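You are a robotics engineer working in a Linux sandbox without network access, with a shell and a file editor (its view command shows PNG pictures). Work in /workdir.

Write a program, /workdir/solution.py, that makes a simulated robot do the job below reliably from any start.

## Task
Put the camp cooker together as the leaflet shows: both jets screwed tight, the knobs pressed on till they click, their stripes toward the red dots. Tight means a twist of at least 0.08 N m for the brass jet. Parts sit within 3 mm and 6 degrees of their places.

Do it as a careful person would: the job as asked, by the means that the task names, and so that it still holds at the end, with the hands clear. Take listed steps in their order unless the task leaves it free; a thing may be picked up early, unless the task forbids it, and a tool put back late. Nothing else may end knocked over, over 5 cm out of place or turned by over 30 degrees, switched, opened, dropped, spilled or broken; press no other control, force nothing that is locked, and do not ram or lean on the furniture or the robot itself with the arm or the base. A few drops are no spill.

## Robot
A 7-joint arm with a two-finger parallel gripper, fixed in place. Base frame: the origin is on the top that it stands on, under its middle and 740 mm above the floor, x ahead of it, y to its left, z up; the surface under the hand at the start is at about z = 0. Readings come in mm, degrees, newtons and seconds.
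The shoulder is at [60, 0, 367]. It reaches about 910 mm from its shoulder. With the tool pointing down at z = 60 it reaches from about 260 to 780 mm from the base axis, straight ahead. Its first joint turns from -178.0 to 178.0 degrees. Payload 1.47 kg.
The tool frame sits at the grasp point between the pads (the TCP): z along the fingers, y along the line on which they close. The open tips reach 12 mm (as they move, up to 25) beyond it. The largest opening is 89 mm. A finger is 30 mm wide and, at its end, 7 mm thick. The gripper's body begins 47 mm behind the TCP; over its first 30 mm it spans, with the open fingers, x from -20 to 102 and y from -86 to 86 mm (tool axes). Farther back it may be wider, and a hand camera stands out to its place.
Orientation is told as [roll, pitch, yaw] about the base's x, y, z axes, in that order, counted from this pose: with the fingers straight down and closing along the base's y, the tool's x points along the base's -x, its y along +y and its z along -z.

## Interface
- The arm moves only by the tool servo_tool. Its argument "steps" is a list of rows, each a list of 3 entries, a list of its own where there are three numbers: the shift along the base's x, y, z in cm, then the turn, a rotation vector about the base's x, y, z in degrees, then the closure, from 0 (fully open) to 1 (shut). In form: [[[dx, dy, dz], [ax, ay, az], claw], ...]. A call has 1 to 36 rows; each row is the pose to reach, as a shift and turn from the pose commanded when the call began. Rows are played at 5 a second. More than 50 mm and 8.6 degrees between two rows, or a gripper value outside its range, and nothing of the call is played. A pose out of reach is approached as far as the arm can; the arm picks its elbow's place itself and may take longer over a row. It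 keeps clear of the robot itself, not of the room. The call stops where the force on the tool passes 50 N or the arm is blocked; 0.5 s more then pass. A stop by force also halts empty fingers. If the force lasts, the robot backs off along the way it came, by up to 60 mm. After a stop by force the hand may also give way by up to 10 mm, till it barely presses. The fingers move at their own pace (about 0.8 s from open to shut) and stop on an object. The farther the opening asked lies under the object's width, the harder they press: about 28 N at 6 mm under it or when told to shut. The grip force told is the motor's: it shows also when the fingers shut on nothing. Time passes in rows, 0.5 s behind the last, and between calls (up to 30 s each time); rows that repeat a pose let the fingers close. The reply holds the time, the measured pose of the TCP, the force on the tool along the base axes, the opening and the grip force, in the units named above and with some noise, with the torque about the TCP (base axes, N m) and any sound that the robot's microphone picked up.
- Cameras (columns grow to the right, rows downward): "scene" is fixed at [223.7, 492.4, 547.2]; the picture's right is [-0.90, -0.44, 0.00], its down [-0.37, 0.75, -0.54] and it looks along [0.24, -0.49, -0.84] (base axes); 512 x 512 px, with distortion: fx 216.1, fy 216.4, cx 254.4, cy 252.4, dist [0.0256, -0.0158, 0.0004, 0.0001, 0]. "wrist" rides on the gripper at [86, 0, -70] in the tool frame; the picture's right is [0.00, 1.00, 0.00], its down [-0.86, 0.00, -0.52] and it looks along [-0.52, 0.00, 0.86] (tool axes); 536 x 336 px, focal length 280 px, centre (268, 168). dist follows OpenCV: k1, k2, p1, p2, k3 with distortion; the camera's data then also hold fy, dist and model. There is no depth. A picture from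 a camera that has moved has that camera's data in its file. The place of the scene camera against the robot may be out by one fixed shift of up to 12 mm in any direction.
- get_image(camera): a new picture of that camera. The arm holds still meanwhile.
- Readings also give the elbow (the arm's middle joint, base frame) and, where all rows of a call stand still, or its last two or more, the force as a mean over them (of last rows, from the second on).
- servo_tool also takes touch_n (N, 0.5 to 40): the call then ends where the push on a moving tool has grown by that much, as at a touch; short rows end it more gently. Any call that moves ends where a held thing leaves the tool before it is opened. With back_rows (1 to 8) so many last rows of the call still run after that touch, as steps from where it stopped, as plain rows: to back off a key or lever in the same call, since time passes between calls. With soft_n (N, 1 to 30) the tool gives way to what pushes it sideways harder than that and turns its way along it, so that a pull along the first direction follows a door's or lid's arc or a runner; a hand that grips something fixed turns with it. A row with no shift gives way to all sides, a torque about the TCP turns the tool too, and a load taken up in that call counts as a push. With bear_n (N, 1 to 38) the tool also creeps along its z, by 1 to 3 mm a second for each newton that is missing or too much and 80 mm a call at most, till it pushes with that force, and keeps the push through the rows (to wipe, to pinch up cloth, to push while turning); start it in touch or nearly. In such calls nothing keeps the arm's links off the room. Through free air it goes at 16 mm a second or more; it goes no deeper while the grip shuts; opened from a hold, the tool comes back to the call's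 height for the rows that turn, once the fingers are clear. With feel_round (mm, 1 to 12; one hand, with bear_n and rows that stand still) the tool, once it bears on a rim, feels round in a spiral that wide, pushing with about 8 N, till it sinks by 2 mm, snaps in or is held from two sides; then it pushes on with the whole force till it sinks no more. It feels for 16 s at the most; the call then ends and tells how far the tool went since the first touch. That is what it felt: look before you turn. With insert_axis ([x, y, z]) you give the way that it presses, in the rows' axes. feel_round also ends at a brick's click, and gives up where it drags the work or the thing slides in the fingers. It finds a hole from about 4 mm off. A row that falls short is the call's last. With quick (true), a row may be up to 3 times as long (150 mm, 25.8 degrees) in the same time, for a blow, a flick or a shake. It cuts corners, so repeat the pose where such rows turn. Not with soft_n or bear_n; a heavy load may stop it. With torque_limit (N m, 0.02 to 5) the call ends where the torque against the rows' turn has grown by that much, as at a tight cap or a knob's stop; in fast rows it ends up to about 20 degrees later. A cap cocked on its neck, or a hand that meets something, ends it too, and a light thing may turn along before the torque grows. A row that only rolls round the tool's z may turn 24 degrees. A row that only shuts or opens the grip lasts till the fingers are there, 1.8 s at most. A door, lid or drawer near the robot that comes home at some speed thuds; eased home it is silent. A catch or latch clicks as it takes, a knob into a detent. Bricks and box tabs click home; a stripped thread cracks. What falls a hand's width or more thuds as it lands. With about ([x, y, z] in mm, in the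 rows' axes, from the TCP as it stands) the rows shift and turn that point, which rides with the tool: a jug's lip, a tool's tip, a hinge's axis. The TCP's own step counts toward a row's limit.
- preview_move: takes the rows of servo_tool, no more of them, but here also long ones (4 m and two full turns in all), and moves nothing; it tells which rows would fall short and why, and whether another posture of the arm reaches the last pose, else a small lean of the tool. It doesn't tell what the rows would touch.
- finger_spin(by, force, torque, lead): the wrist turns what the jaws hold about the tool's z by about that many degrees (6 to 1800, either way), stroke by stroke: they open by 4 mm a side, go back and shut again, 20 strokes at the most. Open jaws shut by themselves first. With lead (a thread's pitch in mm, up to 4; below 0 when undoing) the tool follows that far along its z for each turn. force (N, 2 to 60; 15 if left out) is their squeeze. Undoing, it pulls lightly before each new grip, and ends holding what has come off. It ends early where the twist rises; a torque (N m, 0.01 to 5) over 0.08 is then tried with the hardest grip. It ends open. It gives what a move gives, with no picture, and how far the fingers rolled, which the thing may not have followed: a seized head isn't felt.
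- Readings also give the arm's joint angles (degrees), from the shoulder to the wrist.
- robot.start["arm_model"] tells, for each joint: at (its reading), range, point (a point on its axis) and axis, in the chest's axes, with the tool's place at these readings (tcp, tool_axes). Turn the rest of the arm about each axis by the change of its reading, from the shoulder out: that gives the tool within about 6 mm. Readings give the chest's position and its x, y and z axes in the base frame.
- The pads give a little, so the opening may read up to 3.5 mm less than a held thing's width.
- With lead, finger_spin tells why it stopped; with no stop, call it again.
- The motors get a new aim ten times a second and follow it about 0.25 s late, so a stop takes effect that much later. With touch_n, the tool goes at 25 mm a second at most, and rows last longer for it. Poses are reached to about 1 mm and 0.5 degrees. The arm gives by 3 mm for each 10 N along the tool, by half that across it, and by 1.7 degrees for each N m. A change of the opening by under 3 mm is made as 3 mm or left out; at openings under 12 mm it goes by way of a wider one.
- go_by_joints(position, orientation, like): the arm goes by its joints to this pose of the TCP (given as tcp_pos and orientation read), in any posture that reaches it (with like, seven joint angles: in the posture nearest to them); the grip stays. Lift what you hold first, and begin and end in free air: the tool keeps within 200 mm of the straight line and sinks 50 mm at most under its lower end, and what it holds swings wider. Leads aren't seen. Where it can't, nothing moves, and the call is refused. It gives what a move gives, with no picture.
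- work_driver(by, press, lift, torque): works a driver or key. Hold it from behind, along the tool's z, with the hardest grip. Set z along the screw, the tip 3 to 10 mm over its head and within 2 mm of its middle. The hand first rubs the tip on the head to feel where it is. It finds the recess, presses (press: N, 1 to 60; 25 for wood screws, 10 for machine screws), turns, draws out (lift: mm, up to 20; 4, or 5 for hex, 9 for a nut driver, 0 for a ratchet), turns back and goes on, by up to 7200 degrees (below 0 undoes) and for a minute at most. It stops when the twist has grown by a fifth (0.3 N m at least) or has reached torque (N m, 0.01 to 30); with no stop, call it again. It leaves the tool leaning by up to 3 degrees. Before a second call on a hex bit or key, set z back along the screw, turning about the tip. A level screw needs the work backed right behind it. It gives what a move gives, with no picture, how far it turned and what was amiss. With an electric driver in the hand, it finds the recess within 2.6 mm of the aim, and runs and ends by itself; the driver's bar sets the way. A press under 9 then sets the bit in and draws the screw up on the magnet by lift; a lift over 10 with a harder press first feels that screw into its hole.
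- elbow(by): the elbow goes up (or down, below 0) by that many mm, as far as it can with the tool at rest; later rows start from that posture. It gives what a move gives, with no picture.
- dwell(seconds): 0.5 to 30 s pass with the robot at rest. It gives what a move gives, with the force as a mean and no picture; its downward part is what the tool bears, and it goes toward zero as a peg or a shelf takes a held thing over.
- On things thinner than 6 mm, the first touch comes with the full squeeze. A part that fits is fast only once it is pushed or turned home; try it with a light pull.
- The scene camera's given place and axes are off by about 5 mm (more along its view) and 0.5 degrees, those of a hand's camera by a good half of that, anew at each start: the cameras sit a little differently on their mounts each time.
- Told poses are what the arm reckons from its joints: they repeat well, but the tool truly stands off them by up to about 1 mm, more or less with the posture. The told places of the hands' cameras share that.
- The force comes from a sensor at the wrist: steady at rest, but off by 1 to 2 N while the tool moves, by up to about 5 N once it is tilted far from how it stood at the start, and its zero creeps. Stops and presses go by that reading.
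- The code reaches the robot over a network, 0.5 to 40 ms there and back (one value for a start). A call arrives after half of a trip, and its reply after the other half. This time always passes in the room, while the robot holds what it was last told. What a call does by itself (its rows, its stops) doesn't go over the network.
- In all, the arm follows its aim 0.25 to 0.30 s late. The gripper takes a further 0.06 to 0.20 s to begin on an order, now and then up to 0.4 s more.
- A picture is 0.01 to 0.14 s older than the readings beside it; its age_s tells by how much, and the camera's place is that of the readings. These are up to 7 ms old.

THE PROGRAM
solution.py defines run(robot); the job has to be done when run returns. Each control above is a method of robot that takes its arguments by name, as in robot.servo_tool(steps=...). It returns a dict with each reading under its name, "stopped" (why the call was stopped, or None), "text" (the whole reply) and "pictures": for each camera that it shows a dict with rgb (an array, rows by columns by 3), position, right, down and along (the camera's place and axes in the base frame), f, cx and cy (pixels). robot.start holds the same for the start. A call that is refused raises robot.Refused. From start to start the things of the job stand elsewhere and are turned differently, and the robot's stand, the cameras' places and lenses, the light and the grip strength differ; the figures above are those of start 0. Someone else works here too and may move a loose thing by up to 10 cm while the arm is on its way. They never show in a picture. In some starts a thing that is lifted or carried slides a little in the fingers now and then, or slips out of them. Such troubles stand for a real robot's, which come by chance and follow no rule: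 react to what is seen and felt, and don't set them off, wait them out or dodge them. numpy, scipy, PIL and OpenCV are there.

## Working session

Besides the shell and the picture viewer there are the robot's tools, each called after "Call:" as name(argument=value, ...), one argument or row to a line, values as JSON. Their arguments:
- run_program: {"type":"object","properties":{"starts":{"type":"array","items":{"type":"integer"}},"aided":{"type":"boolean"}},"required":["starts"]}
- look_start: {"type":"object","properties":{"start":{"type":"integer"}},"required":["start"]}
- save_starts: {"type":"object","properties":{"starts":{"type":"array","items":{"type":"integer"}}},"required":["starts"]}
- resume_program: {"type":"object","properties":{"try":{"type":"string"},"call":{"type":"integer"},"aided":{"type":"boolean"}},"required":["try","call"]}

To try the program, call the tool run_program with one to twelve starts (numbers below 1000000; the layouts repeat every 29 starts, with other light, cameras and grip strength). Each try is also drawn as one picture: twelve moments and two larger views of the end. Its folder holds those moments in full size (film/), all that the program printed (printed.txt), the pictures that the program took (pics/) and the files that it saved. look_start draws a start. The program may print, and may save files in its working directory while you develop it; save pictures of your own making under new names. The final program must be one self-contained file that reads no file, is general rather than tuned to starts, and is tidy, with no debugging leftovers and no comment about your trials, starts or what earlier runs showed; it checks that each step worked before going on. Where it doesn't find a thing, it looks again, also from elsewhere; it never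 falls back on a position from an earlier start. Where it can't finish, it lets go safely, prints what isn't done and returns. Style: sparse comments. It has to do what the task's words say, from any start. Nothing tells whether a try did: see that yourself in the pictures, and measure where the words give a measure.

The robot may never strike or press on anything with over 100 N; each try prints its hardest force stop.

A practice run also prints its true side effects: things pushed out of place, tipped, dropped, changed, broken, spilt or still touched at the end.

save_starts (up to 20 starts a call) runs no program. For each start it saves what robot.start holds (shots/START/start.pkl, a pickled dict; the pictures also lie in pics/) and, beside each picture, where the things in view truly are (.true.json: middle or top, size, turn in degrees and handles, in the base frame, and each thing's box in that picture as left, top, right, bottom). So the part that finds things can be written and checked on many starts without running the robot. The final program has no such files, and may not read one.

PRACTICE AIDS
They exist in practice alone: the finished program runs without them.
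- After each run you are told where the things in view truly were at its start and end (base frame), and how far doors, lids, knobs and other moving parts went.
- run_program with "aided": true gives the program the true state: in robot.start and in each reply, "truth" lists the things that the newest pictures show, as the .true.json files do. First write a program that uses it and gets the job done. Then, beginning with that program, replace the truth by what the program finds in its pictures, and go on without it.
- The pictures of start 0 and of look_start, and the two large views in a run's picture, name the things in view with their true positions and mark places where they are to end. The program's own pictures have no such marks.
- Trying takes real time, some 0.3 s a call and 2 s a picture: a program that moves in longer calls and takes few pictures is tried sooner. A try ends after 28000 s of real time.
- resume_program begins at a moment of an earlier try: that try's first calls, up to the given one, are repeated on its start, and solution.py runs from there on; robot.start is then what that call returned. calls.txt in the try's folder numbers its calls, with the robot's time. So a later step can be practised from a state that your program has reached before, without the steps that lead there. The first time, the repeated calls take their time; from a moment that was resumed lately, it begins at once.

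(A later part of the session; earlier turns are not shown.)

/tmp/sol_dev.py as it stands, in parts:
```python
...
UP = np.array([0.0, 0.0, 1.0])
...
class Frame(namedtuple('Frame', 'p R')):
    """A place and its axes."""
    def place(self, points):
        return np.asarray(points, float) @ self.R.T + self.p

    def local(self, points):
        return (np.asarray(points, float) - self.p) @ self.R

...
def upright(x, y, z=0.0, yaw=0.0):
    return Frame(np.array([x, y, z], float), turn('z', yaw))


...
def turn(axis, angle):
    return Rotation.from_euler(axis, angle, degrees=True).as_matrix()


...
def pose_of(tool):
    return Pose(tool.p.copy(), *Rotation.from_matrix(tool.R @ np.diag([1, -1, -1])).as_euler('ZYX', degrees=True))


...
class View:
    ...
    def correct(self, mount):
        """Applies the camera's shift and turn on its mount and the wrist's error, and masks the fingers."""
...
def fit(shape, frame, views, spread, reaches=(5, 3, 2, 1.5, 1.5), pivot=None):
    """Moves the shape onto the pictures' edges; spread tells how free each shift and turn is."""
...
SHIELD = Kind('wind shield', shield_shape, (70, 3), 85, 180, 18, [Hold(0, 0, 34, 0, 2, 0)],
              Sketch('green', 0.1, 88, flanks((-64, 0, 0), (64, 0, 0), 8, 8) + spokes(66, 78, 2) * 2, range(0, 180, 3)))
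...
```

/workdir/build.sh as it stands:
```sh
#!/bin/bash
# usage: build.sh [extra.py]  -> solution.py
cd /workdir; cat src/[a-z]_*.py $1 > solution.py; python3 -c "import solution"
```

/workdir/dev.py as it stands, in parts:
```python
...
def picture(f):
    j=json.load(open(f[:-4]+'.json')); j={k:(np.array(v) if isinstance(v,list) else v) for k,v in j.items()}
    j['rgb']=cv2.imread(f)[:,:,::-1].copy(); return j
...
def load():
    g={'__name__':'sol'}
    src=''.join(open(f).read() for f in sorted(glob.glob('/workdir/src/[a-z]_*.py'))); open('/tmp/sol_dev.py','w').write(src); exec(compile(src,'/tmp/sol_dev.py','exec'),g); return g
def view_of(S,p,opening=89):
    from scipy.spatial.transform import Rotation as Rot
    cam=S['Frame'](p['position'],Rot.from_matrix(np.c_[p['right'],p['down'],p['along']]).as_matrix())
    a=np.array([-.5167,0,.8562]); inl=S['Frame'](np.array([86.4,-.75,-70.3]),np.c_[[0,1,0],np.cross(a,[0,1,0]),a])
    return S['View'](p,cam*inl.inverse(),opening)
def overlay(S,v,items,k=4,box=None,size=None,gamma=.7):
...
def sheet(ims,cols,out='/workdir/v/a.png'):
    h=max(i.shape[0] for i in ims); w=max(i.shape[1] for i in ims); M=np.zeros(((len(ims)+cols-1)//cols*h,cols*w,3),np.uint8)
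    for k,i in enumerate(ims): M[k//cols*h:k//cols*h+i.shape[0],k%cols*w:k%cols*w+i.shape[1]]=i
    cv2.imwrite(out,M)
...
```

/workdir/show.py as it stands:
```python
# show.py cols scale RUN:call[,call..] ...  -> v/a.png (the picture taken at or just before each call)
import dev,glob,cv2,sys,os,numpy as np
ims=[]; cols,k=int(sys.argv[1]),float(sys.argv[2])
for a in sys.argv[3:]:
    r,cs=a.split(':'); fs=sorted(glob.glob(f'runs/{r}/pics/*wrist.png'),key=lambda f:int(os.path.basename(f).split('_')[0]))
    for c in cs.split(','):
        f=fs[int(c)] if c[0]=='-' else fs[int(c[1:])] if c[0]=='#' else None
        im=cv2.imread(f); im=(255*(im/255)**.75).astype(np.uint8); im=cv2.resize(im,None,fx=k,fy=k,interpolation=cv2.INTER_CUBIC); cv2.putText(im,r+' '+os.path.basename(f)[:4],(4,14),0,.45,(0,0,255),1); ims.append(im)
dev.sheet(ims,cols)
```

Call:
run_program(
  starts=[30,31,32,35,36,37,38,42],
  aided=true,
)

```text
start 30: the program ran to its end; ended at 1736 s after 729 calls; force stops 1, the hardest at 50 N; side effects: none; picture: runs/055_start30/film.png
truly, at the start (base frame, mm): cooker case middle [351.0, 59.0, 39.0], turned -107.0 degrees; drip dish middle [312.0, 543.0, 7.0], turned 102.0 degrees; large burner ring middle [315.0, -477.0, 17.0], turned -54.0 degrees; large burner cap middle [165.0, -400.0, 8.0], turned -10.0 degrees; pan support middle [62.0, 320.0, 31.0], turned -16.0 degrees; drip dish middle [435.0, -272.0, 7.0], turned -112.0 degrees; small burner ring middle [247.0, -222.0, 17.0], turned 168.0 degrees; small burner cap middle [254.0, -380.0, 8.0], turned 148.0 degrees; pan support middle [450.0, -444.0, 31.0], turned 154.0 degrees; wind shield middle [244.0, 368.0, 49.0], turned -94.0 degrees; wind shield middle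 [286.0, 365.0, 49.0], turned -94.0 degrees; wind shield middle [328.0, 362.0, 49.0], turned -94.0 degrees; wind shield middle [370.0, 359.0, 49.0], turned -94.0 degrees; gas knob middle [22.0, -282.0, 13.0], turned -66.0 degrees; gas knob middle [540.0, -293.0, 13.0], turned 34.0 degrees; cooker leaflet middle [641.0, 10.0, 133.0], turned -89.0 degrees
truly, at the end (base frame, mm): cooker case middle [351.0, 59.0, 39.0], turned -107.0 degrees; drip dish middle [388.0, 139.0, 62.0], turned 37.0 degrees; large burner ring middle [388.0, 139.0, 74.0], turned 26.0 degrees; large burner cap middle [388.0, 139.0, 93.0], turned 89.0 degrees; pan support middle [387.0, 139.0, 86.0], turned -107.0 degrees; drip dish middle [341.0, -15.0, 62.0], turned -81.0 degrees; small burner ring middle [340.0, -14.0, 74.0], turned -149.0 degrees; small burner cap middle [341.0, -14.0, 93.0], turned -159.0 degrees; pan support middle [341.0, -15.0, 86.0], turned 163.0 degrees; wind shield middle [407.0, 219.0, 98.0], turned 163.0 degrees; wind shield middle [463.0, 111.0, 98.0], turned -107.0 degrees; wind shield middle [421.0, -34.0, 98.0], turned -107.0 degrees; wind shield middle [314.0, -89.0, 98.0], turned 163.0 degrees; gas knob middle [297.0, 166.0, 70.0], turned -107.0 degrees; gas knob middle [251.0, 13.0, 70.0], turned -107.0 degrees; cooker leaflet middle [641.0, 10.0, 133.0], turned -89.0 degrees
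tilts [3, 2, 0, 0]
VERDICT 12 wind shield [-2.5 -0.7  0.3] tilt 3 yaw -0
[46 #14 62s] SURVEY 16 of 16 [355.8  65.3   0. ] -106.8 [ 1.5  0.9  0.4 -0.1  0.1 -0.1 -0.1 -0.2 -0.2] [544.  
[69 #17 215s] BRASS JET [ 160.3 -167. ] cost 11 lean 9 detour r193 b-58 t-1 r298 b-72 t0
[94 #21 252s] TROUBLE stopped in row 15: the held thing left the tool; the commanded pose is now the measured 
[126 #29 311s] SEEK brass jet 1.91 [ 270.7 -183.5    7.8] tilt 94 [(array([ 271., -181.,    8.]), 87)]
[126 #29 311s] REGRIP cost 18 [ 271.  -181.2   29.5] tw -56 15 -> -50.0 0
[158 #33 370s] SEEK brass jet 1.97 [ 364.1 -389.8    8.1] tilt 2 [(array([ 364., -389.,    7.]), 180)]
[184 #36 564s] STOP FORCE  1, the hardest at 50 N finger_spin the force on the tool passed its limit at 50 N (
[190 #36 658s] TROUBLE the jet does not get tight
[207 #40 690s] SEEK brass jet 1.88 [350.7  -9.5  78. ] tilt 3 [(array([350.,  -9.,  76.]), 180)]
[207 #40 690s] REGRIP cost 0 [350.7  -9.6  98.9] tw 12 0 -> -1.0341970776135763 0
[240 #44 752s] SEEK brass jet 1.93 [ 152.  -286.6    8.3] tilt 2 [(array([ 153., -286.,    7.]), 180)]
[275 #47 880s] TROUBLE the jet does not get tight
END 1736.3 todo []

start 31: the program ran to its end; ended at 951 s after 461 calls; force stops 0; side effects: none; picture: runs/055_start31/film.png
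truly, at the start (base frame, mm): cooker case middle [282.0, 26.0, 39.0], turned -95.0 degrees; drip dish middle [252.0, 495.0, 7.0], turned -72.0 degrees; large burner ring middle [72.0, -192.0, 17.0], turned -31.0 degrees; large burner cap middle [244.0, -416.0, 8.0], turned 52.0 degrees; pan support middle [156.0, 308.0, 31.0], turned 157.0 degrees; drip dish middle [428.0, -238.0, 7.0], turned -77.0 degrees; small burner ring middle [337.0, -281.0, 17.0], turned -89.0 degrees; small burner cap middle [170.0, -241.0, 8.0], turned 169.0 degrees; pan support middle [478.0, -408.0, 31.0], turned -92.0 degrees; wind shield middle [394.0, 342.0, 49.0], turned -87.0 degrees; wind shield middle [436.0, 344.0, 49.0], turned -87.0 degrees; wind shield middle [478.0, 346.0, 49.0], turned -87.0 degrees; wind shield middle [520.0, 348.0, 49.0], turned -87.0 degrees; brass jet middle [346.0, -190.0, 7.0], turned -21.0 degrees; gas knob middle [467.0, -121.0, 13.0], turned -47.0 degrees; brass jet middle [489.0, -326.0, 7.0], turned 168.0 degrees
truly, at the end (base frame, mm): cooker case middle [281.0, 26.0, 39.0], turned -95.0 degrees; drip dish middle [288.0, -47.0, 62.0], turned -148.0 degrees; large burner ring middle [301.0, 112.0, 74.0], turned 85.0 degrees; large burner cap middle [300.0, 112.0, 93.0], turned 147.0 degrees; pan support middle [301.0, 113.0, 86.0], turned 85.0 degrees; drip dish middle [300.0, 112.0, 62.0], turned -33.0 degrees; small burner ring middle [287.0, -47.0, 74.0], turned -53.0 degrees; small burner cap middle [288.0, -48.0, 93.0], turned -136.0 degrees; pan support middle [287.0, -48.0, 86.0], turned -95.0 degrees; wind shield middle [303.0, 194.0, 98.0], turned 175.0 degrees; wind shield middle [370.0, -51.0, 98.0], turned 85.0 degrees;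 wind shield middle [278.0, -129.0, 98.0], turned 175.0 degrees; wind shield middle [382.0, 102.0, 98.0], turned -94.0 degrees; gas knob middle [207.0, 120.0, 70.0], turned -94.0 degrees; gas knob middle [194.0, -40.0, 70.0], turned -95.0 degrees; cooker leaflet middle [662.0, 14.0, 133.0], turned -96.0 degrees
tilts [2, 0, 2, 0]
VERDICT 11 gas knob [-160.2    0.2    0. ] tilt 0 yaw 1
[48 #14 60s] SURVEY 16 of 16 [285.8  33.    0. ] -94.5 [ 2.9  1.2  3.5  0.   0.2 -0.1  0.1 -0.1  0.2] [566.  2
[293 #56 646s] TROUBLE the gas knob was not gripped
[323 #64 712s] SEEK gas knob 2.00 [ 459.  -309.5   12.9] tilt 1 [(array([207., 119.,  70.]), 0)]
END 951.0 todo []

start 32: the program ran to its end; ended at 1056 s after 531 calls; force stops 0; side effects: none; picture: runs/055_start32/film.png
truly, at the start (base frame, mm): cooker case middle [377.0, 146.0, 39.0], turned -97.0 degrees; drip dish middle [277.0, 563.0, 7.0], turned -166.0 degrees; large burner ring middle [397.0, -220.0, 17.0], turned -149.0 degrees; large burner cap middle [230.0, -324.0, 8.0], turned -14.0 degrees; pan support middle [70.0, 367.0, 31.0], turned 130.0 degrees; drip dish middle [593.0, -209.0, 7.0], turned 106.0 degrees; small burner ring middle [217.0, -209.0, 17.0], turned 101.0 degrees; small burner cap middle [278.0, -125.0, 8.0], turned -67.0 degrees; pan support middle [460.0, -361.0, 31.0], turned 35.0 degrees; wind shield middle [370.0, 492.0, 49.0], turned -88.0 degrees; wind shield middle [412.0, 493.0, 49.0], turned -88.0 degrees; wind shield middle [454.0, 495.0, 49.0], turned -88.0 degrees; wind shield middle [496.0, 496.0, 49.0], turned -88.0 degrees; gas knob middle [416.0, -83.0, 13.0], turned 5.0 degrees; brass jet middle [371.0, -120.0, 7.0], turned -3.0 degrees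; gas knob middle [91.0, -189.0, 13.0], turned -70.0 degrees
truly, at the end (base frame, mm): cooker case middle [377.0, 145.0, 39.0], turned -97.0 degrees; drip dish middle [380.0, 71.0, 62.0], turned 170.0 degrees; large burner ring middle [399.0, 231.0, 74.0], turned -86.0 degrees; large burner cap middle [400.0, 231.0, 93.0], turned 78.0 degrees; pan support middle [381.0, 72.0, 86.0], turned -7.0 degrees; drip dish middle [399.0, 230.0, 62.0], turned 139.0 degrees; small burner ring middle [381.0, 71.0, 74.0], turned 164.0 degrees; small burner cap middle [380.0, 71.0, 93.0], turned -24.0 degrees; pan support middle [399.0, 231.0, 86.0], turned 83.0 degrees; wind shield middle [404.0, 310.0, 98.0], turned 173.0 degrees; wind shield middle [480.0, 217.0, 98.0], turned -97.0 degrees; wind shield middle [462.0, 66.0, 98.0], turned -97.0 degrees; wind shield middle [367.0, -6.0, 98.0], turned 173.0 degrees; gas knob middle [306.0, 241.0, 70.0], turned -96.0 degrees; gas knob middle [287.0, 83.0, 70.0], turned -97.0 degrees; cooker leaflet middle [650.0, 112.0, 133.0], turned -96.0 degrees
tilts [0, 0, 0, 3]
VERDICT all right
[49 #14 66s] SURVEY 16 of 16 [381.2 152.4   0. ] -96.9 [ 2.3  0.3 -0.4  0.1  0.1 -0.1 -0.  -0.   0.1] [552. 11
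[75 #17 213s] BRASS JET [209.6  -9.4] cost 16 lean 18 detour r148 b-3 t-16 r418 b68 t0
[149 #28 434s] TROUBLE stopped in row 24: the held thing left the tool; the commanded pose is now the measured
[181 #36 494s] SEEK drip dish 2.17 [235.1 293.9   7.8] tilt 0 [(array([235., 293.,   7.]), 0)]
[378 #67 787s] GAS KNOB [  91.  -189.2] cost 11 lean 9 detour r189 b-80 t9 r388 b-40 t0
END 1055.5 todo []

start 35: the program ran to its end; ended at 882 s after 425 calls; force stops 0; side effects: none; picture: runs/055_start35/film.png
truly, at the start (base frame, mm): cooker case middle [273.0, 56.0, 39.0], turned -94.0 degrees; drip dish middle [93.0, 538.0, 7.0], turned -42.0 degrees; large burner ring middle [377.0, -438.0, 17.0], turned 22.0 degrees; large burner cap middle [313.0, -333.0, 8.0], turned -173.0 degrees; pan support middle [176.0, 374.0, 31.0], turned -38.0 degrees; drip dish middle [447.0, -288.0, 7.0], turned 63.0 degrees; small burner ring middle [352.0, -180.0, 17.0], turned -170.0 degrees; small burner cap middle [43.0, -309.0, 8.0], turned 74.0 degrees; pan support middle [607.0, -329.0, 31.0], turned -20.0 degrees; wind shield middle [327.0, 334.0, 49.0], turned -58.0 degrees; wind shield middle [363.0, 356.0, 49.0], turned -58.0 degrees; wind shield middle [398.0, 379.0, 49.0], turned -58.0 degrees; wind shield middle [434.0, 401.0, 49.0], turned -58.0 degrees; gas knob middle [273.0, -169.0, 13.0], turned -104.0 degrees; gas knob middle [286.0, -237.0, 13.0], turned 110.0 degrees; cooker leaflet middle [614.0, 109.0, 133.0], turned -85.0 degrees
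truly, at the end (base frame, mm): cooker case middle [272.0, 56.0, 39.0], turned -94.0 degrees; drip dish middle [280.0, -17.0, 62.0], turned -136.0 degrees; large burner ring middle [290.0, 143.0, 74.0], turned 108.0 degrees; large burner cap middle [291.0, 143.0, 93.0], turned -87.0 degrees; pan support middle [280.0, -17.0, 86.0], turned -94.0 degrees; drip dish middle [290.0, 142.0, 62.0], turned 108.0 degrees; small burner ring middle [280.0, -17.0, 74.0], turned -125.0 degrees; small burner cap middle [280.0, -17.0, 93.0], turned 160.0 degrees; pan support middle [291.0, 143.0, 86.0], turned -4.0 degrees; wind shield middle [291.0, 225.0, 98.0], turned 176.0 degrees; wind shield middle [372.0, 133.0, 98.0], turned -94.0 degrees; wind shield middle [361.0, -19.0, 98.0], turned -94.0 degrees; wind shield middle [270.0, -98.0, 98.0], turned 176.0 degrees; gas knob middle [197.0, 149.0, 70.0], turned -94.0 degrees; gas knob middle [186.0, -11.0, 70.0], turned -94.0 degrees; cooker leaflet middle [614.0, 109.0, 133.0], turned -85.0 degrees
tilts [3, 0, 0, 2]
VERDICT all right
[48 #14 62s] SURVEY 16 of 16 [277.4  63.5   0. ] -93.9 [ 1.5 -0.2  4.6 -0.1  0.  -0.3 -0.2 -0.1 -0. ] [518. 10
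END 881.6 todo []

start 36: the program ran to its end; ended at 1026 s after 497 calls; force stops 0; side effects: none; picture: runs/055_start36/film.png
truly, at the start (base frame, mm): cooker case middle [295.0, 206.0, 39.0], turned 92.0 degrees; drip dish middle [123.0, 615.0, 7.0], turned -114.0 degrees; large burner ring middle [425.0, -232.0, 17.0], turned 164.0 degrees; large burner cap middle [159.0, -140.0, 8.0], turned 10.0 degrees; pan support middle [75.0, 337.0, 31.0], turned 122.0 degrees; drip dish middle [477.0, -88.0, 7.0], turned 84.0 degrees; small burner ring middle [295.0, -46.0, 17.0], turned 114.0 degrees; small burner cap middle [376.0, -77.0, 8.0], turned 41.0 degrees; pan support middle [537.0, -253.0, 31.0], turned 178.0 degrees; wind shield middle [242.0, 502.0, 49.0], turned -80.0 degrees; wind shield middle [284.0, 509.0, 49.0], turned -80.0 degrees; wind shield middle [325.0, 517.0, 49.0], turned -80.0 degrees; wind shield middle [366.0, 524.0, 49.0], turned -80.0 degrees; brass jet middle [326.0, -235.0, 7.0], turned -130.0 degrees; gas knob middle [232.0, -202.0, 13.0], turned -59.0 degrees; brass jet middle [114.0, -294.0, 7.0], turned -57.0 degrees
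truly, at the end (base frame, mm): cooker case middle [295.0, 205.0, 39.0], turned 91.0 degrees; drip dish middle [284.0, 118.0, 62.0], turned 177.0 degrees; large burner ring middle [285.0, 117.0, 74.0], turned -135.0 degrees; large burner cap middle [285.0, 118.0, 93.0], turned 72.0 degrees; pan support middle [281.0, 278.0, 86.0], turned 92.0 degrees; drip dish middle [281.0, 278.0, 62.0], turned 155.0 degrees; small burner ring middle [281.0, 277.0, 74.0], turned 176.0 degrees; small burner cap middle [281.0, 278.0, 93.0], turned 101.0 degrees; pan support middle [284.0, 117.0, 86.0], turned -179.0 degrees; wind shield middle [290.0, 38.0, 98.0], turned -179.0 degrees; wind shield middle [202.0, 120.0, 98.0], turned -89.0 degrees; wind shield middle [196.0, 271.0, 97.0], turned -89.0 degrees; wind shield middle [283.0, 355.0, 97.0], turned -179.0 degrees; gas knob middle [379.0, 119.0, 70.0], turned 92.0 degrees; gas knob middle [375.0, 279.0, 70.0], turned 91.0 degrees; cooker leaflet middle [582.0, 223.0, 133.0], turned -93.0 degrees
tilts [0, 0, 5, 4]
VERDICT 11 gas knob [-160.6   -0.4    0. ] tilt 0 yaw 1; 14 wind shield [-0.6  3.3 -0.7] tilt 5 yaw -0
[46 #14 61s] SURVEY 15 of 16 [291.7 199.1   0. ] 91.5 [ 1.   0.   2.2 -0.1 -0.2  0.   0.   0.1  0.1] [486. 238
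[367 #69 779s] SEEK gas knob 1.81 [214.4 -47.9  12.9] tilt 0 [(array([379., 122.,  70.]), 0)]
END 1026.3 todo []

start 37: the program ran to its end; ended at 960 s after 465 calls; force stops 0; side effects: none; picture: runs/055_start37/film.png
truly, at the start (base frame, mm): cooker case middle [299.0, 77.0, 39.0], turned -91.0 degrees; drip dish middle [252.0, 555.0, 7.0], turned 91.0 degrees; large burner ring middle [287.0, -283.0, 17.0], turned 55.0 degrees; large burner cap middle [194.0, -329.0, 8.0], turned -112.0 degrees; pan support middle [179.0, 431.0, 31.0], turned 127.0 degrees; drip dish middle [416.0, -208.0, 7.0], turned -102.0 degrees; small burner ring middle [559.0, -143.0, 17.0], turned -173.0 degrees; small burner cap middle [453.0, -56.0, 8.0], turned 101.0 degrees; pan support middle [469.0, -348.0, 31.0], turned 29.0 degrees; wind shield middle [329.0, 390.0, 49.0], turned -102.0 degrees; wind shield middle [370.0, 381.0, 49.0], turned -102.0 degrees; wind shield middle [411.0, 373.0, 49.0], turned -102.0 degrees; wind shield middle [452.0, 364.0, 49.0], turned -102.0 degrees; gas knob middle [268.0, -213.0, 13.0], turned 174.0 degrees; gas knob middle [444.0, 65.0, 13.0], turned 115.0 degrees; cooker leaflet middle [653.0, 117.0, 133.0], turned -94.0 degrees
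truly, at the end (base frame, mm): cooker case middle [298.0, 77.0, 39.0], turned -91.0 degrees; drip dish middle [311.0, 164.0, 62.0], turned 31.0 degrees; large burner ring middle [311.0, 164.0, 74.0], turned 133.0 degrees; large burner cap middle [312.0, 164.0, 93.0], turned -13.0 degrees; pan support middle [310.0, 4.0, 86.0], turned 89.0 degrees; drip dish middle [309.0, 4.0, 62.0], turned -73.0 degrees; small burner ring middle [310.0, 4.0, 74.0], turned -53.0 degrees; small burner cap middle [311.0, 4.0, 93.0], turned 111.0 degrees; pan support middle [312.0, 163.0, 86.0], turned 89.0 degrees; wind shield middle [309.0, 244.0, 98.0], turned 179.0 degrees; wind shield middle [394.0, 159.0, 98.0], turned -91.0 degrees; wind shield middle [304.0, -77.0, 98.0], turned 179.0 degrees; wind shield middle [394.0, 7.0, 97.0], turned -91.0 degrees; gas knob middle [217.0, 165.0, 70.0], turned -91.0 degrees; gas knob middle [215.0, 5.0, 70.0], turned -91.0 degrees; cooker leaflet middle [653.0, 117.0, 133.0], turned -94.0 degrees
tilts [0, 0, 0, 5]
VERDICT 14 wind shield [ 0.2  2.3 -0.7] tilt 5 yaw -0
[51 #14 62s] SURVEY 16 of 16 [301.9  83.8   0. ] -90.7 [-1.4 -1.6  2.6 -0.1 -0.3  0.1 -0.1 -0.2 -0.1] [556. 12
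[84 #17 231s] BRASS JET [ 200.8 -134.2] cost 16 lean 9 detour r192 b-43 t-26 r358 b64 t0
[325 #57 714s] GAS KNOB [444.6  65. ] cost 16 lean 0 detour r390 b9 t-14 r389 b-40 t60
END 959.6 todo []

start 38: the program ran to its end; ended at 1047 s after 524 calls; force stops 0; side effects: none; picture: runs/055_start38/film.png
truly, at the start (base frame, mm): cooker case middle [286.0, 76.0, 39.0], turned -89.0 degrees; drip dish middle [325.0, 563.0, 7.0], turned 92.0 degrees; large burner ring middle [110.0, -203.0, 17.0], turned -155.0 degrees; large burner cap middle [239.0, -391.0, 8.0], turned -34.0 degrees; pan support middle [136.0, 506.0, 31.0], turned 56.0 degrees; drip dish middle [385.0, -165.0, 7.0], turned -90.0 degrees; small burner ring middle [442.0, 31.0, 17.0], turned 79.0 degrees; small burner cap middle [441.0, -372.0, 8.0], turned -133.0 degrees; pan support middle [528.0, -188.0, 31.0], turned -119.0 degrees; wind shield middle [272.0, 376.0, 49.0], turned -69.0 degrees; wind shield middle [311.0, 391.0, 49.0], turned -69.0 degrees; wind shield middle [350.0, 406.0, 49.0], turned -69.0 degrees; wind shield middle [390.0, 421.0, 49.0], turned -69.0 degrees; brass jet middle [269.0, -144.0, 7.0], turned -80.0 degrees; gas knob middle [192.0, -229.0, 13.0], turned -42.0 degrees; brass jet middle [160.0, -322.0, 7.0], turned -21.0 degrees
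truly, at the end (base frame, mm): cooker case middle [286.0, 76.0, 39.0], turned -89.0 degrees; drip dish middle [300.0, 3.0, 62.0], turned 98.0 degrees; large burner ring middle [296.0, 163.0, 74.0], turned -44.0 degrees; large burner cap middle [297.0, 164.0, 93.0], turned 67.0 degrees; pan support middle [299.0, 3.0, 86.0], turned 1.0 degrees; drip dish middle [297.0, 163.0, 62.0], turned -46.0 degrees; small burner ring middle [300.0, 3.0, 74.0], turned -130.0 degrees; small burner cap middle [300.0, 3.0, 93.0], turned -92.0 degrees; pan support middle [296.0, 164.0, 86.0], turned -89.0 degrees; wind shield middle [297.0, -76.0, 98.0], turned -179.0 degrees; wind shield middle [381.0, 8.0, 98.0], turned -89.0 degrees; wind shield middle [379.0, 161.0, 98.0], turned -89.0 degrees; wind shield middle [292.0, 240.0, 97.0], turned -179.0 degrees; gas knob middle [203.0, 162.0, 70.0], turned -89.0 degrees; gas knob middle [205.0, 2.0, 70.0], turned -89.0 degrees; cooker leaflet middle [586.0, 143.0, 133.0], turned -88.0 degrees
tilts [0, 0, 0, 5]
VERDICT 11 gas knob [-160.5    0.4    0. ] tilt 0 yaw -0; 12 wind shield [ 3.1  0.7 -0.7] tilt 5 yaw -0
[49 #14 62s] SURVEY 16 of 16 [289.2  82.8   0. ] -89.1 [-1.   0.5 -5.6 -0.2  0.1 -0.2  0.1  0.  -0.3] [490. 13
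[120 #22 385s] TROUBLE stopped in row 17: the held thing left the tool; the commanded pose is now the measured
[132 #26 409s] SEEK drip dish 2.18 [190.1 404.7   7.7] tilt 1 [(array([189., 405.,   7.]), 0)]
[408 #71 858s] TROUBLE the shields are not where they were
[441 #81 894s] SURVEY 3 of 3 [289.7  82.9   0.1] -89.0 [-1.   0.5 -5.6 -0.2  0.1 -0.2  0.1  0.  -0.3] [490. 13
END 1046.7 todo []

start 42: the program ran to its end; ended at 1333 s after 738 calls; force stops 0; side effects: none; picture: runs/055_start42/film.png
truly, at the start (base frame, mm): cooker case middle [362.0, 174.0, 39.0], turned -88.0 degrees; drip dish middle [440.0, 645.0, 7.0], turned -94.0 degrees; large burner ring middle [324.0, -206.0, 17.0], turned 3.0 degrees; large burner cap middle [136.0, -348.0, 8.0], turned 175.0 degrees; pan support middle [120.0, 331.0, 31.0], turned -53.0 degrees; drip dish middle [434.0, -105.0, 7.0], turned -90.0 degrees; small burner ring middle [151.0, -168.0, 17.0], turned 166.0 degrees; small burner cap middle [426.0, -335.0, 8.0], turned -9.0 degrees; pan support middle [466.0, -228.0, 31.0], turned -102.0 degrees; wind shield middle [283.0, 486.0, 49.0], turned -108.0 degrees; wind shield middle [323.0, 473.0, 49.0], turned -108.0 degrees; wind shield middle [363.0, 460.0, 49.0], turned -108.0 degrees; wind shield middle [403.0, 447.0, 49.0], turned -108.0 degrees; brass jet middle [260.0, -214.0, 7.0], turned 94.0 degrees; gas knob middle [554.0, -88.0, 13.0], turned -108.0 degrees; brass jet middle [307.0, -282.0, 7.0], turned 151.0 degrees
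truly, at the end (base frame, mm): cooker case middle [362.0, 174.0, 39.0], turned -89.0 degrees; drip dish middle [376.0, 101.0, 62.0], turned -99.0 degrees; large burner ring middle [370.0, 261.0, 74.0], turned 84.0 degrees; large burner cap middle [370.0, 261.0, 93.0], turned -60.0 degrees; pan support middle [376.0, 102.0, 86.0], turned -89.0 degrees; drip dish middle [371.0, 261.0, 62.0], turned -49.0 degrees; small burner ring middle [376.0, 101.0, 74.0], turned 171.0 degrees; small burner cap middle [375.0, 101.0, 93.0], turned 52.0 degrees; pan support middle [371.0, 262.0, 86.0], turned -88.0 degrees; wind shield middle [310.0, 499.0, 49.0], turned -116.0 degrees; wind shield middle [346.0, 482.0, 49.0], turned -116.0 degrees; wind shield middle [366.0, 341.0, 98.0], turned -179.0 degrees; wind shield middle [392.0, 473.0, 28.0], turned -116.0 degrees; gas knob middle [277.0, 259.0, 70.0], turned -89.0 degrees; gas knob middle [281.0, 99.0, 70.0], turned -88.0 degrees; cooker leaflet middle [634.0, 239.0, 133.0], turned -81.0 degrees
Not done: wind shield, wind shield, wind shield (there is no clear way to move a shield)
tilts [0, 3, 0, 89]
VERDICT 11 gas knob [-160.6    0.3    0. ] tilt 0 yaw -1; 13 wind shield [-84.  -84.1   0.3] tilt 0 yaw 89; 14 wind shield [-235.8  -84.1    0.3] tilt 0 yaw 89; 15 wind shield [-319.8    1.8    0.3] tilt 0 yaw -1
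[47 #14 59s] SURVEY 16 of 16 [365.1 181.7   0. ] -88.5 [-0.4 -0.3  3.4 -0.1  0.3  0.1  0.1  0.  -0.1] [538. 23
[188 #34 486s] TROUBLE stopped in row 13: the held thing left the tool; the commanded pose is now the measured
[206 #38 515s] SEEK small burner ring 1.44 [ 222.3 -218.9   22. ] tilt 90 [(array([ 221., -218.,   22.]), 90)]
[206 #38 515s] REGRIP cost 5 [ 237.2 -208.5   36. ] tw 85 35 -> -50.0 0
[231 #42 580s] SEEK small burner ring 2.05 [ 476.6 -119.4   17.2] tilt 0 [(array([ 476., -119.,   17.]), 0)]
[470 #76 935s] TROUBLE the wind shield does not go into its seat
[489 #80 970s] SEEK wind shield 1.26 [367.5 469.1  20.1] tilt 79 [(array([321., 474.,  49.]), 3)]
[489 #80 970s] DRAG
[522 #88 1054s] SEEK wind shield 0.91 [388.6 305.2 120.1] tilt 67 [(array([366., 341.,  98.]), 0)]
[565 #102 1142s] SEEK wind shield 1.57 [302.8 487.4  48.3] tilt 2 [(array([310., 499.,  49.]), 0)]
[565 #102 1142s] TROUBLE there is no clear way to move a shield
[598 #112 1183s] SURVEY 2 of 3 [364.7 181.5  -0. ] -88.4 [-0.4 -0.3  3.4 -0.1  0.3  0.1  0.1  0.  -0.1] [538. 
END 1333.4 todo ['wind shield', 'wind shield', 'wind shield']
```

```bash
cd /workdir
for s in 30 31 32 35 36 37 38; do echo == $s; grep -h "bead" runs/055_start$s/log.txt | cut -c1-100; done; sed -n '/WIND SHIELD/,$p' runs/055_start42/log.txt | cut -c1-130 | head -60
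```

```text
== 30
[643 #108 1586s]       bead 3.5 [(array([-0.3,  2.2, 42.9]), 3)]
[661 #112 1622s]       bead -3.5 [(array([ 1. , -1.6, 42.9]), 2)]
[684 #116 1666s]       bead -6.5 [(array([ 0.5, -2.6, 41.6]), 5)]
[690 #117 1674s]       bead -6.5 [(array([ 0.5, -2.6, 41.6]), 5)]
[696 #118 1682s]       bead 0.0 [(array([-0.3,  0.3, 42.6]), 0)]
[721 #122 1729s]       bead -0.5 [(array([-0.1,  0.5, 42.9]), 0)]
== 31
[363 #71 784s]       bead -6.0 [(array([ 0.4, -3.1, 41.6]), 5)]
[369 #72 792s]       bead -6.0 [(array([ 0.4, -3.1, 41.6]), 5)]
[375 #73 800s]       bead -5.5 [(array([ 0.4, -3.1, 41.6]), 5)]
[399 #77 845s]       bead -1.0 [(array([ 0.1,  0.3, 43. ]), 0)]
[425 #81 893s]       bead -0.5 [(array([ 1.3,  0.3, 42.9]), 0)]
[453 #85 943s]       bead -2.0 [(array([ 0.7, -2.4, 42.6]), 2)]
== 32
[441 #76 895s]       bead -5.0 [(array([-0.2, -2.6, 41.5]), 5)]
[447 #77 903s]       bead 6.0 [(array([ 0.2,  2.5, 41.5]), 5)]
[453 #78 912s]       bead -1.5 [(array([-0.4, -0.6, 42.5]), 0)]
[472 #82 948s]       bead -1.5 [(array([-0.1, -0.6, 42.6]), 0)]
[491 #86 990s]       bead -1.5 [(array([-0.2, -0.5, 42.5]), 0)]
[523 #90 1047s]       bead 3.0 [(array([-1.2,  1.7, 42.5]), 3)]
== 35
[346 #62 742s]       bead 3.5 [(array([-1.9,  2.1, 42.9]), 3)]
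[363 #66 775s]       bead -1.0 [(array([-0.1, -0.9, 42.9]), 0)]
[385 #70 817s]       bead -1.5 [(array([-0.1, -1.4, 42.5]), 0)]
[411 #74 865s]       bead 5.0 [(array([-0.6,  3. , 41.9]), 5)]
[417 #75 874s]       bead -3.0 [(array([-0.4, -1. , 42.9]), 2)]
== 36
[419 #76 886s]       bead -3.5 [(array([-0.1, -1.7, 42.3]), 1)]
[442 #80 930s]       bead -1.0 [(array([ 0.4,  0.1, 43.3]), 0)]
[470 #84 982s]       bead -1.5 [(array([-0.4, -0.3, 43. ]), 0)]
[489 #88 1018s]       bead 3.5 [(array([-0.3,  1.7, 42. ]), 4)]
== 37
[384 #66 814s]       bead 0.0 [(array([ 0.4,  0.5, 42.9]), 0)]
[403 #70 850s]       bead -0.5 [(array([-0.6,  0.4, 43. ]), 0)]
[423 #74 890s]       bead -1.0 [(array([-0.6, -0.5, 42.8]), 0)]
[451 #78 943s]       bead 5.0 [(array([-0.2,  3.3, 41.8]), 5)]
[457 #79 952s]       bead 0.5 [(array([-0.1, -0.7, 42.8]), 0)]
== 38
[389 #68 829s]       bead -5.0 [(array([-0.2, -2.8, 41.6]), 5)]
[395 #69 838s]       bead -5.0 [(array([-0.2, -2.8, 41.6]), 5)]
[401 #70 846s]       bead -4.5 [(array([-0.2, -2.8, 41.6]), 5)]
[458 #85 933s]       bead -0.5 [(array([-0.8, -0.3, 42.3]), 0)]
[478 #89 974s]       bead -0.5 [(array([ 0. ,  0.3, 42.7]), 0)]
[504 #93 1022s]       bead -5.0 [(array([ 0.6, -3.1, 41.5]), 5)]
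[510 #94 1030s]       bead -5.0 [(array([ 0.6, -3.1, 41.5]), 5)]
[516 #95 1038s]       bead 0.0 [(array([ 0.6,  0.9, 42.5]), 0)]
[381 #68 814s] WIND SHIELD [364.  459.9] cost 9 lean 0  r551 b56 t15 r457 b48 t-46
[386 #69 820s]     again [-0.5  0.1 -0. ] -0.5
[394 #70 834s]     grip [ 0.4 -0.   0. ] [ 0.  0. -0.] 0.78
[395 #70 836s]     width 1.9
[397 #71 841s]     check_load [ 0.  -0.   1.9] [ 0. -0. -0.] 0.67
[397 #71 841s]     check_case [-0.  -0.3  0.4] [0. 0. 0.] 0.47
[399 #71 848s]     touch [-0.3  0.2  4.3] [ 0.   0.1 -0.5] w 1.9
[403 #72 852s]       bead 5.0 [(array([ 0.7,  2.6, 42.1]), 5)]
[409 #73 861s]       bead -3.0 [(array([ 0.6, -1.4, 43.1]), 2)]
[409 #73 861s] WIND SHIELD [403.9 447. ] cost 0 lean 0  r563 b52 t20 r471 b33 t58
[411 #74 864s]     again [-0.2  0.2  0. ] -0.2
[419 #75 878s]     grip [ 0.6 -0.   0. ] [-0.   0.   0.2] 0.83
[420 #75 879s]     width 5.1
[422 #76 885s]     check_load [ 0.  -0.4  0.5] [-0. -0. -0.] 0.17
[422 #76 885s]     check_case [0.1 0.3 0. ] [-0.   0.  -0.1] 0.45
[424 #76 887s]     touch [-0.8 -0.6 41.1] [-2.7 -0.5  1.7] w 6.1
[427 #76 890s]     touch [-2.   0.3 41.7] [-3.5 -0.7  1.4] w 6.1
[430 #76 893s]     touch [-2.2  0.7 41.6] [-1.4  0.2 -0.2] w 6.1
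[433 #76 896s]     touch [-2.8 -0.1 42.3] [-2.9  0.1 -1.5] w 6.1
[436 #76 899s]     touch [-2.2  0.1 43.2] [-2.4 -0.3 -0.5] w 6.1
[439 #76 902s]     touch [-3.3 -0.  42.4] [-1.6 -0.1 -0.6] w 6.1
[442 #76 906s]     touch [-3.2 -0.1 41.7] [-1.3 -0.4  0.1] w 6.1
[445 #76 909s]     touch [-3.3  0.4 41.9] [-1.  -0.2  0.2] w 6.1
[448 #76 912s]     touch [-3.5 -0.1 41.7] [-0.7 -0.1  0.4] w 6.1
[451 #76 915s]     touch [-3.6  0.4 42. ] [-0.8  0.1  0.3] w 6.1
[454 #76 918s]     touch [-3.2  0.1 43.8] [-0.9  0.  -1.2] w 6.1
[457 #76 921s]     touch [-3.9 -0.  42.7] [-0.9 -0.2 -0.4] w 6.1
[460 #76 924s]     touch [-4.  -0.2 43.2] [-1.2 -0.4 -1.1] w 6.1
[463 #76 928s]     touch [-3.5  0.5 42.2] [-1.1 -0.3  0.4] w 6.1
[466 #76 931s]     touch [-4.3 -0.  42.2] [-0.9 -0.4  0.5] w 6.1
[469 #76 934s]     touch [-3.9  0.4 43.6] [-1.  -0.2 -0.8] w 6.1
[470 #76 935s] TROUBLE the wind shield does not go into its seat
[473 #76 942s]     touch [ 0.6  0.2 42.7] [ 0.5 -0.2  0.3] w 5.1
[489 #80 970s] SEEK wind shield 1.26 [367.5 469.1  20.1] tilt 79 [(array([321., 474.,  49.]), 3)]
[489 #80 970s] DRAG
[493 #80 989s]     touch [ 0.1  0.5 12.1] [ 0.5 -0.1  0.5] w 0.0
[522 #88 1054s] SEEK wind shield 0.91 [388.6 305.2 120.1] tilt 67 [(array([366., 341.,  98.]), 0)]
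[565 #102 1142s] SEEK wind shield 1.57 [302.8 487.4  48.3] tilt 2 [(array([310., 499.,  49.]), 0)]
[565 #102 1142s] TROUBLE there is no clear way to move a shield
[598 #112 1183s] SURVEY 2 of 3 [364.7 181.5  -0. ] -88.4 [-0.4 -0.3  3.4 -0.1  0.3  0.1  0.1  0.  -0.1] [538. 224.   0.]
[598 #112 1183s] TROUBLE there is no clear way to move a shield
[631 #122 1219s] SURVEY 2 of 3 [364.7 181.5  -0. ] -88.4 [-0.4 -0.3  3.4 -0.1  0.3  0.1  0.1  0.  -0.1] [538. 226.   0.]
[631 #122 1219s] TROUBLE there is no clear way to move a shield
[664 #132 1254s] SURVEY 2 of 3 [364.7 181.5  -0. ] -88.4 [-0.4 -0.3  3.4 -0.1  0.3  0.1  0.1  0.  -0.1] [538. 226.   0.]
[664 #132 1254s] TROUBLE there is no clear way to move a shield
[697 #142 1288s] SURVEY 2 of 3 [364.7 181.5  -0. ] -88.4 [-0.4 -0.3  3.4 -0.1  0.3  0.1  0.1  0.  -0.1] [538. 226.   0.]
[697 #142 1288s] TROUBLE there is no clear way to move a shield
[730 #152 1325s] SURVEY 2 of 3 [364.7 181.5  -0. ] -88.4 [-0.4 -0.3  3.4 -0.1  0.3  0.1  0.1  0.  -0.1] [538. 224.   0.]
[730 #152 1325s] TROUBLE there is no clear way to move a shield
```

```bash
cd /workdir && python3 show.py 3 0.75 "055_start42:#70,#71,#75,#76,#77,#79"; sed -n '415,424p' runs/055_start42/calls.txt | cut -c1-200
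```

```text
415 871.1 s servo_tool
416 875.6 s servo_tool
417 876.8 s servo_tool
418 877.5 s servo_tool
419 877.6 s get_image
420 879.1 s servo_tool
421 884.7 s servo_tool
422 884.7 s get_image
423 885.7 s servo_tool
424 886.7 s servo_tool
```

View /workdir/v/a.png

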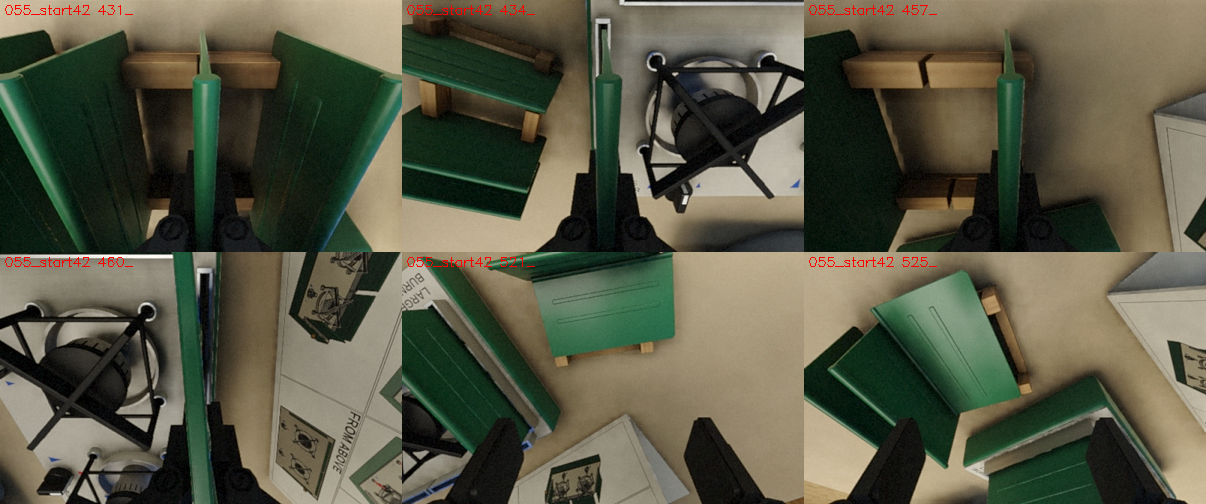

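```bash
cd /workdir && ./py <<'E'
import dev,pickle,numpy as np,cv2,json,glob,re,os
S=dev.load(); globals().update({k:v for k,v in S.items() if not k.startswith('__')})
d=json.load(open('runs/055_start42/snap.json')); m=np.array(list(d.values())[-1]['mount'])
v=dev.view_of(S,dev.picture('runs/055_start42/pics/460_wrist.png'),6); v.correct(m)
print(json.load(open('runs/055_start42/pics/460_wrist.json')).keys(), glob.glob('runs/055_start42/pics/460*'))
tool=v.tool; h=pose_of(tool).heading
pads=upright(*tool.place([0,0,15]),h)
res=[]
for z in range(-10,40,8):
  for sw in range(-40,41,10):
    R=turn('ZY',[h,sw]); bead=pads.p+z*UP; fr=Frame(bead-R@[0,0,82],R)
    g,sh=fit(SHIELD.shape,fr,[v],(3,2,5,2,8,3),(8,6,4,3,2,1.5),pads)
    res.append((sh,z,sw,g))
res.sort(key=lambda r:-r[0])
for sh,z,sw,g in res[:8]: print('%.2f'%sh,z,sw,pads.local(g.place([0,0,82])),Rotation.from_matrix(pads.R.T@g.R).as_euler('xyz',degrees=True))
dev.sheet([dev.overlay(S,v,[(SHIELD.shape,res[0][3])],k=2,box=(0,0,536,336))],1)
E
```

```text
dict_keys(['position', 'right', 'down', 'along', 'f', 'cx', 'cy', 'age_s']) ['runs/055_start42/pics/460_wrist.json', 'runs/055_start42/pics/460_wrist.png']
0.43 6 10 [ 0.71 -0.26  4.97] [ 0.01 12.15 -0.15]
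0.42 6 20 [ 1.18 -0.82  6.12] [ 0.21 18.07  0.92]
0.40 30 0 [-0.   -0.32 30.07] [ 0.2  -0.1   0.03]
0.40 38 10 [ 0.17  0.11 37.88] [-0.07 10.08 -0.57]
0.40 38 40 [-1.38 -0.75 39.14] [ 0.36 37.78 -0.04]
0.37 -10 0 [ 2.17 -2.31 -8.5 ] [-0.43 -3.82  0.53]
0.37 -10 -40 [  0.03   1.28 -10.37] [ -0.01 -40.33   0.66]
0.36 30 40 [-0.05  0.29 30.08] [-0.34 38.67 -0.77]
```

View /workdir/v/a.png

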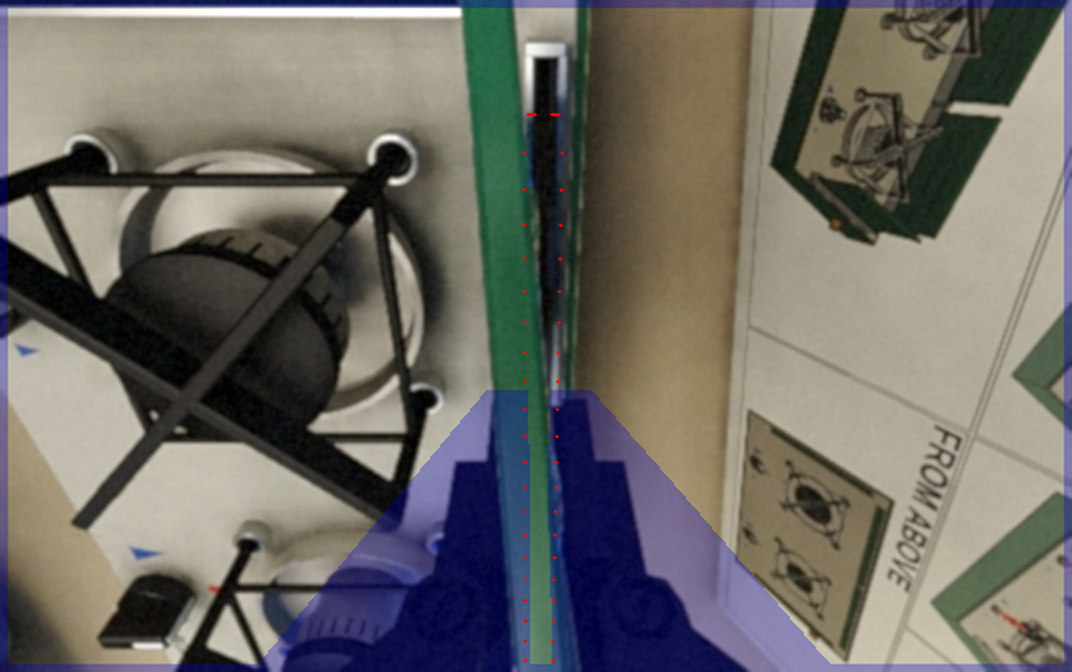

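```bash
cd /workdir && cat > /tmp/z.py <<'E'
def run(robot):
    np.set_printoptions(precision=1, suppress=True)
    for cam in ('scene', 'wrist'):
        r = robot.get_image(camera=cam)
        print(cam, r['tcp_pos'], r['orientation'], r['width'], r['finger_force'], r['wrist_force'], r['wrist_torque'])
        print([{k: v for k, v in t.items() if k != 'box'} for t in r['truth'] if 'shield' in t['name']])
E
./build.sh /tmp/z.py
```

```text
(no output)
```

Call:
resume_program(
  try="055_start42",
  call=420,
  aided=true,
)

```text
start 42: the program crashed; ended at 879 s after 1 calls; force stops 0; side effects: ck shield3 is still touched; picture: runs/056_start42/film.png
truly, at the start (base frame, mm): cooker case middle [362.0, 174.0, 39.0], turned -88.0 degrees; drip dish middle [440.0, 645.0, 7.0], turned -94.0 degrees; large burner ring middle [324.0, -206.0, 17.0], turned 3.0 degrees; large burner cap middle [136.0, -348.0, 8.0], turned 175.0 degrees; pan support middle [120.0, 331.0, 31.0], turned -53.0 degrees; drip dish middle [434.0, -105.0, 7.0], turned -90.0 degrees; small burner ring middle [151.0, -168.0, 17.0], turned 166.0 degrees; small burner cap middle [426.0, -335.0, 8.0], turned -9.0 degrees; pan support middle [466.0, -228.0, 31.0], turned -102.0 degrees; wind shield middle [283.0, 486.0, 49.0], turned -108.0 degrees; wind shield middle [323.0, 473.0, 49.0], turned -108.0 degrees; wind shield middle [363.0, 460.0, 49.0], turned -108.0 degrees; wind shield middle [403.0, 447.0, 49.0], turned -108.0 degrees; brass jet middle [260.0, -214.0, 7.0], turned 94.0 degrees; gas knob middle [554.0, -88.0, 13.0], turned -108.0 degrees; brass jet middle [307.0, -282.0, 7.0], turned 151.0 degrees
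truly, at the end (base frame, mm): cooker case middle [361.0, 174.0, 39.0], turned -89.0 degrees; drip dish middle [376.0, 101.0, 62.0], turned -99.0 degrees; large burner ring middle [370.0, 261.0, 74.0], turned 84.0 degrees; large burner cap middle [370.0, 261.0, 93.0], turned -60.0 degrees; pan support middle [376.0, 102.0, 86.0], turned -89.0 degrees; drip dish middle [371.0, 261.0, 62.0], turned -49.0 degrees; small burner ring middle [376.0, 101.0, 74.0], turned 171.0 degrees; small burner cap middle [375.0, 101.0, 93.0], turned 52.0 degrees; pan support middle [371.0, 262.0, 86.0], turned -88.0 degrees; wind shield middle [284.0, 486.0, 49.0], turned -108.0 degrees; wind shield middle [324.0, 473.0, 49.0], turned -108.0 degrees; wind shield middle [366.0, 340.0, 98.0], turned -179.0 degrees; wind shield middle [403.0, 446.0, 54.0], turned -108.0 degrees; gas knob middle [277.0, 259.0, 70.0], turned -89.0 degrees; gas knob middle [281.0, 99.0, 70.0], turned -88.0 degrees; shield rack middle [344.0, 466.0, 13.0], turned -108.0 degrees
Traceback (most recent call last):
  File "solution.py", line 1774, in run
    print(cam, r['tcp_pos'], r['orientation'], r['width'], r['finger_force'], r['wrist_force'], r['wrist_torque'])
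               ~^^^^^^^^^^^
KeyError: 'tcp_pos'
```

```bash
cd /workdir && cat > /tmp/z.py <<'E'
def run(robot):
    r = robot.start
    print(r['tcp_pos'], r['orientation'], r['width'], r['finger_force'], r['wrist_force'], r['wrist_torque'])
    for cam in ('scene', 'wrist'):
        r = robot.get_image(camera=cam)
        print([{k: v for k, v in t.items() if k != 'box'} for t in r['truth'] if 'shield' in t['name']])
E
./build.sh /tmp/z.py
```

```text
(no output)
```

Call:
resume_program(
  try="055_start42",
  call=421,
  aided=true,
)

```text
start 42: the program ran to its end; ended at 885 s after 2 calls; force stops 0; side effects: ck shield3 is still touched; picture: runs/057_start42/film.png
truly, at the start (base frame, mm): cooker case middle [362.0, 174.0, 39.0], turned -88.0 degrees; drip dish middle [440.0, 645.0, 7.0], turned -94.0 degrees; large burner ring middle [324.0, -206.0, 17.0], turned 3.0 degrees; large burner cap middle [136.0, -348.0, 8.0], turned 175.0 degrees; pan support middle [120.0, 331.0, 31.0], turned -53.0 degrees; drip dish middle [434.0, -105.0, 7.0], turned -90.0 degrees; small burner ring middle [151.0, -168.0, 17.0], turned 166.0 degrees; small burner cap middle [426.0, -335.0, 8.0], turned -9.0 degrees; pan support middle [466.0, -228.0, 31.0], turned -102.0 degrees; wind shield middle [283.0, 486.0, 49.0], turned -108.0 degrees; wind shield middle [323.0, 473.0, 49.0], turned -108.0 degrees; wind shield middle [363.0, 460.0, 49.0], turned -108.0 degrees; wind shield middle [403.0, 447.0, 49.0], turned -108.0 degrees; brass jet middle [260.0, -214.0, 7.0], turned 94.0 degrees; gas knob middle [554.0, -88.0, 13.0], turned -108.0 degrees; brass jet middle [307.0, -282.0, 7.0], turned 151.0 degrees
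truly, at the end (base frame, mm): cooker case middle [361.0, 174.0, 39.0], turned -89.0 degrees; drip dish middle [376.0, 101.0, 62.0], turned -99.0 degrees; large burner ring middle [370.0, 261.0, 74.0], turned 84.0 degrees; large burner cap middle [370.0, 261.0, 93.0], turned -60.0 degrees; pan support middle [376.0, 102.0, 86.0], turned -89.0 degrees; drip dish middle [371.0, 261.0, 62.0], turned -49.0 degrees; small burner ring middle [376.0, 101.0, 74.0], turned 171.0 degrees; small burner cap middle [375.0, 101.0, 93.0], turned 52.0 degrees; pan support middle [371.0, 262.0, 86.0], turned -88.0 degrees; wind shield middle [284.0, 486.0, 49.0], turned -108.0 degrees; wind shield middle [324.0, 473.0, 49.0], turned -108.0 degrees; wind shield middle [366.0, 344.0, 97.0], turned -179.0 degrees; wind shield middle [448.0, 299.0, 136.0], turned -90.0 degrees; gas knob middle [277.0, 259.0, 70.0], turned -89.0 degrees; gas knob middle [281.0, 99.0, 70.0], turned -88.0 degrees; cooker leaflet middle [634.0, 239.0, 133.0], turned -81.0 degrees
[452.0, 258.7, 150.9] [-0.3, -0.3, -88.6] 6.1 27.2 [-2.0, -0.1, -1.9] [-0.16, 0.24, 0.05]
[{'name': 'wind shield', 'centre': [284.0, 486.0, 49.0], 'size': [140.0, 6.0, 85.0], 'yaw': -108.0, 'tilt': 0, 'foot_top_z': [6.0, 91.0]}, {'name': 'wind shield', 'centre': [324.0, 473.0, 49.0], 'size': [140.0, 6.0, 85.0], 'yaw': -108.0, 'tilt': 0, 'foot_top_z': [6.0, 91.0]}, {'name': 'wind shield', 'centre': [366.0, 344.0, 97.0], 'size': [140.0, 6.0, 85.0], 'yaw': -179.0, 'tilt': 5, 'foot_top_z': [55.0, 140.0]}, {'name': 'wind shield', 'centre': [448.0, 299.0, 136.0], 'size': [140.0, 6.0, 85.0], 'yaw': -90.0, 'tilt': 59, 'foot_top_z': [54.0, 218.0]}]
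[{'name': 'wind shield', 'centre': [284.0, 486.0, 49.0], 'size': [140.0, 6.0, 85.0], 'yaw': -108.0, 'tilt': 0, 'foot_top_z': [6.0, 91.0]}, {'name': 'wind shield', 'centre': [324.0, 473.0, 49.0], 'size': [140.0, 6.0, 85.0], 'yaw': -108.0, 'tilt': 0, 'foot_top_z': [6.0, 91.0]}, {'name': 'wind shield', 'centre': [366.0, 344.0, 97.0], 'size': [140.0, 6.0, 85.0], 'yaw': -179.0, 'tilt': 5, 'foot_top_z': [55.0, 140.0]}, {'name': 'wind shield', 'centre': [448.0, 299.0, 136.0], 'size': [140.0, 6.0, 85.0], 'yaw': -90.0, 'tilt': 59, 'foot_top_z': [54.0, 218.0]}]
```

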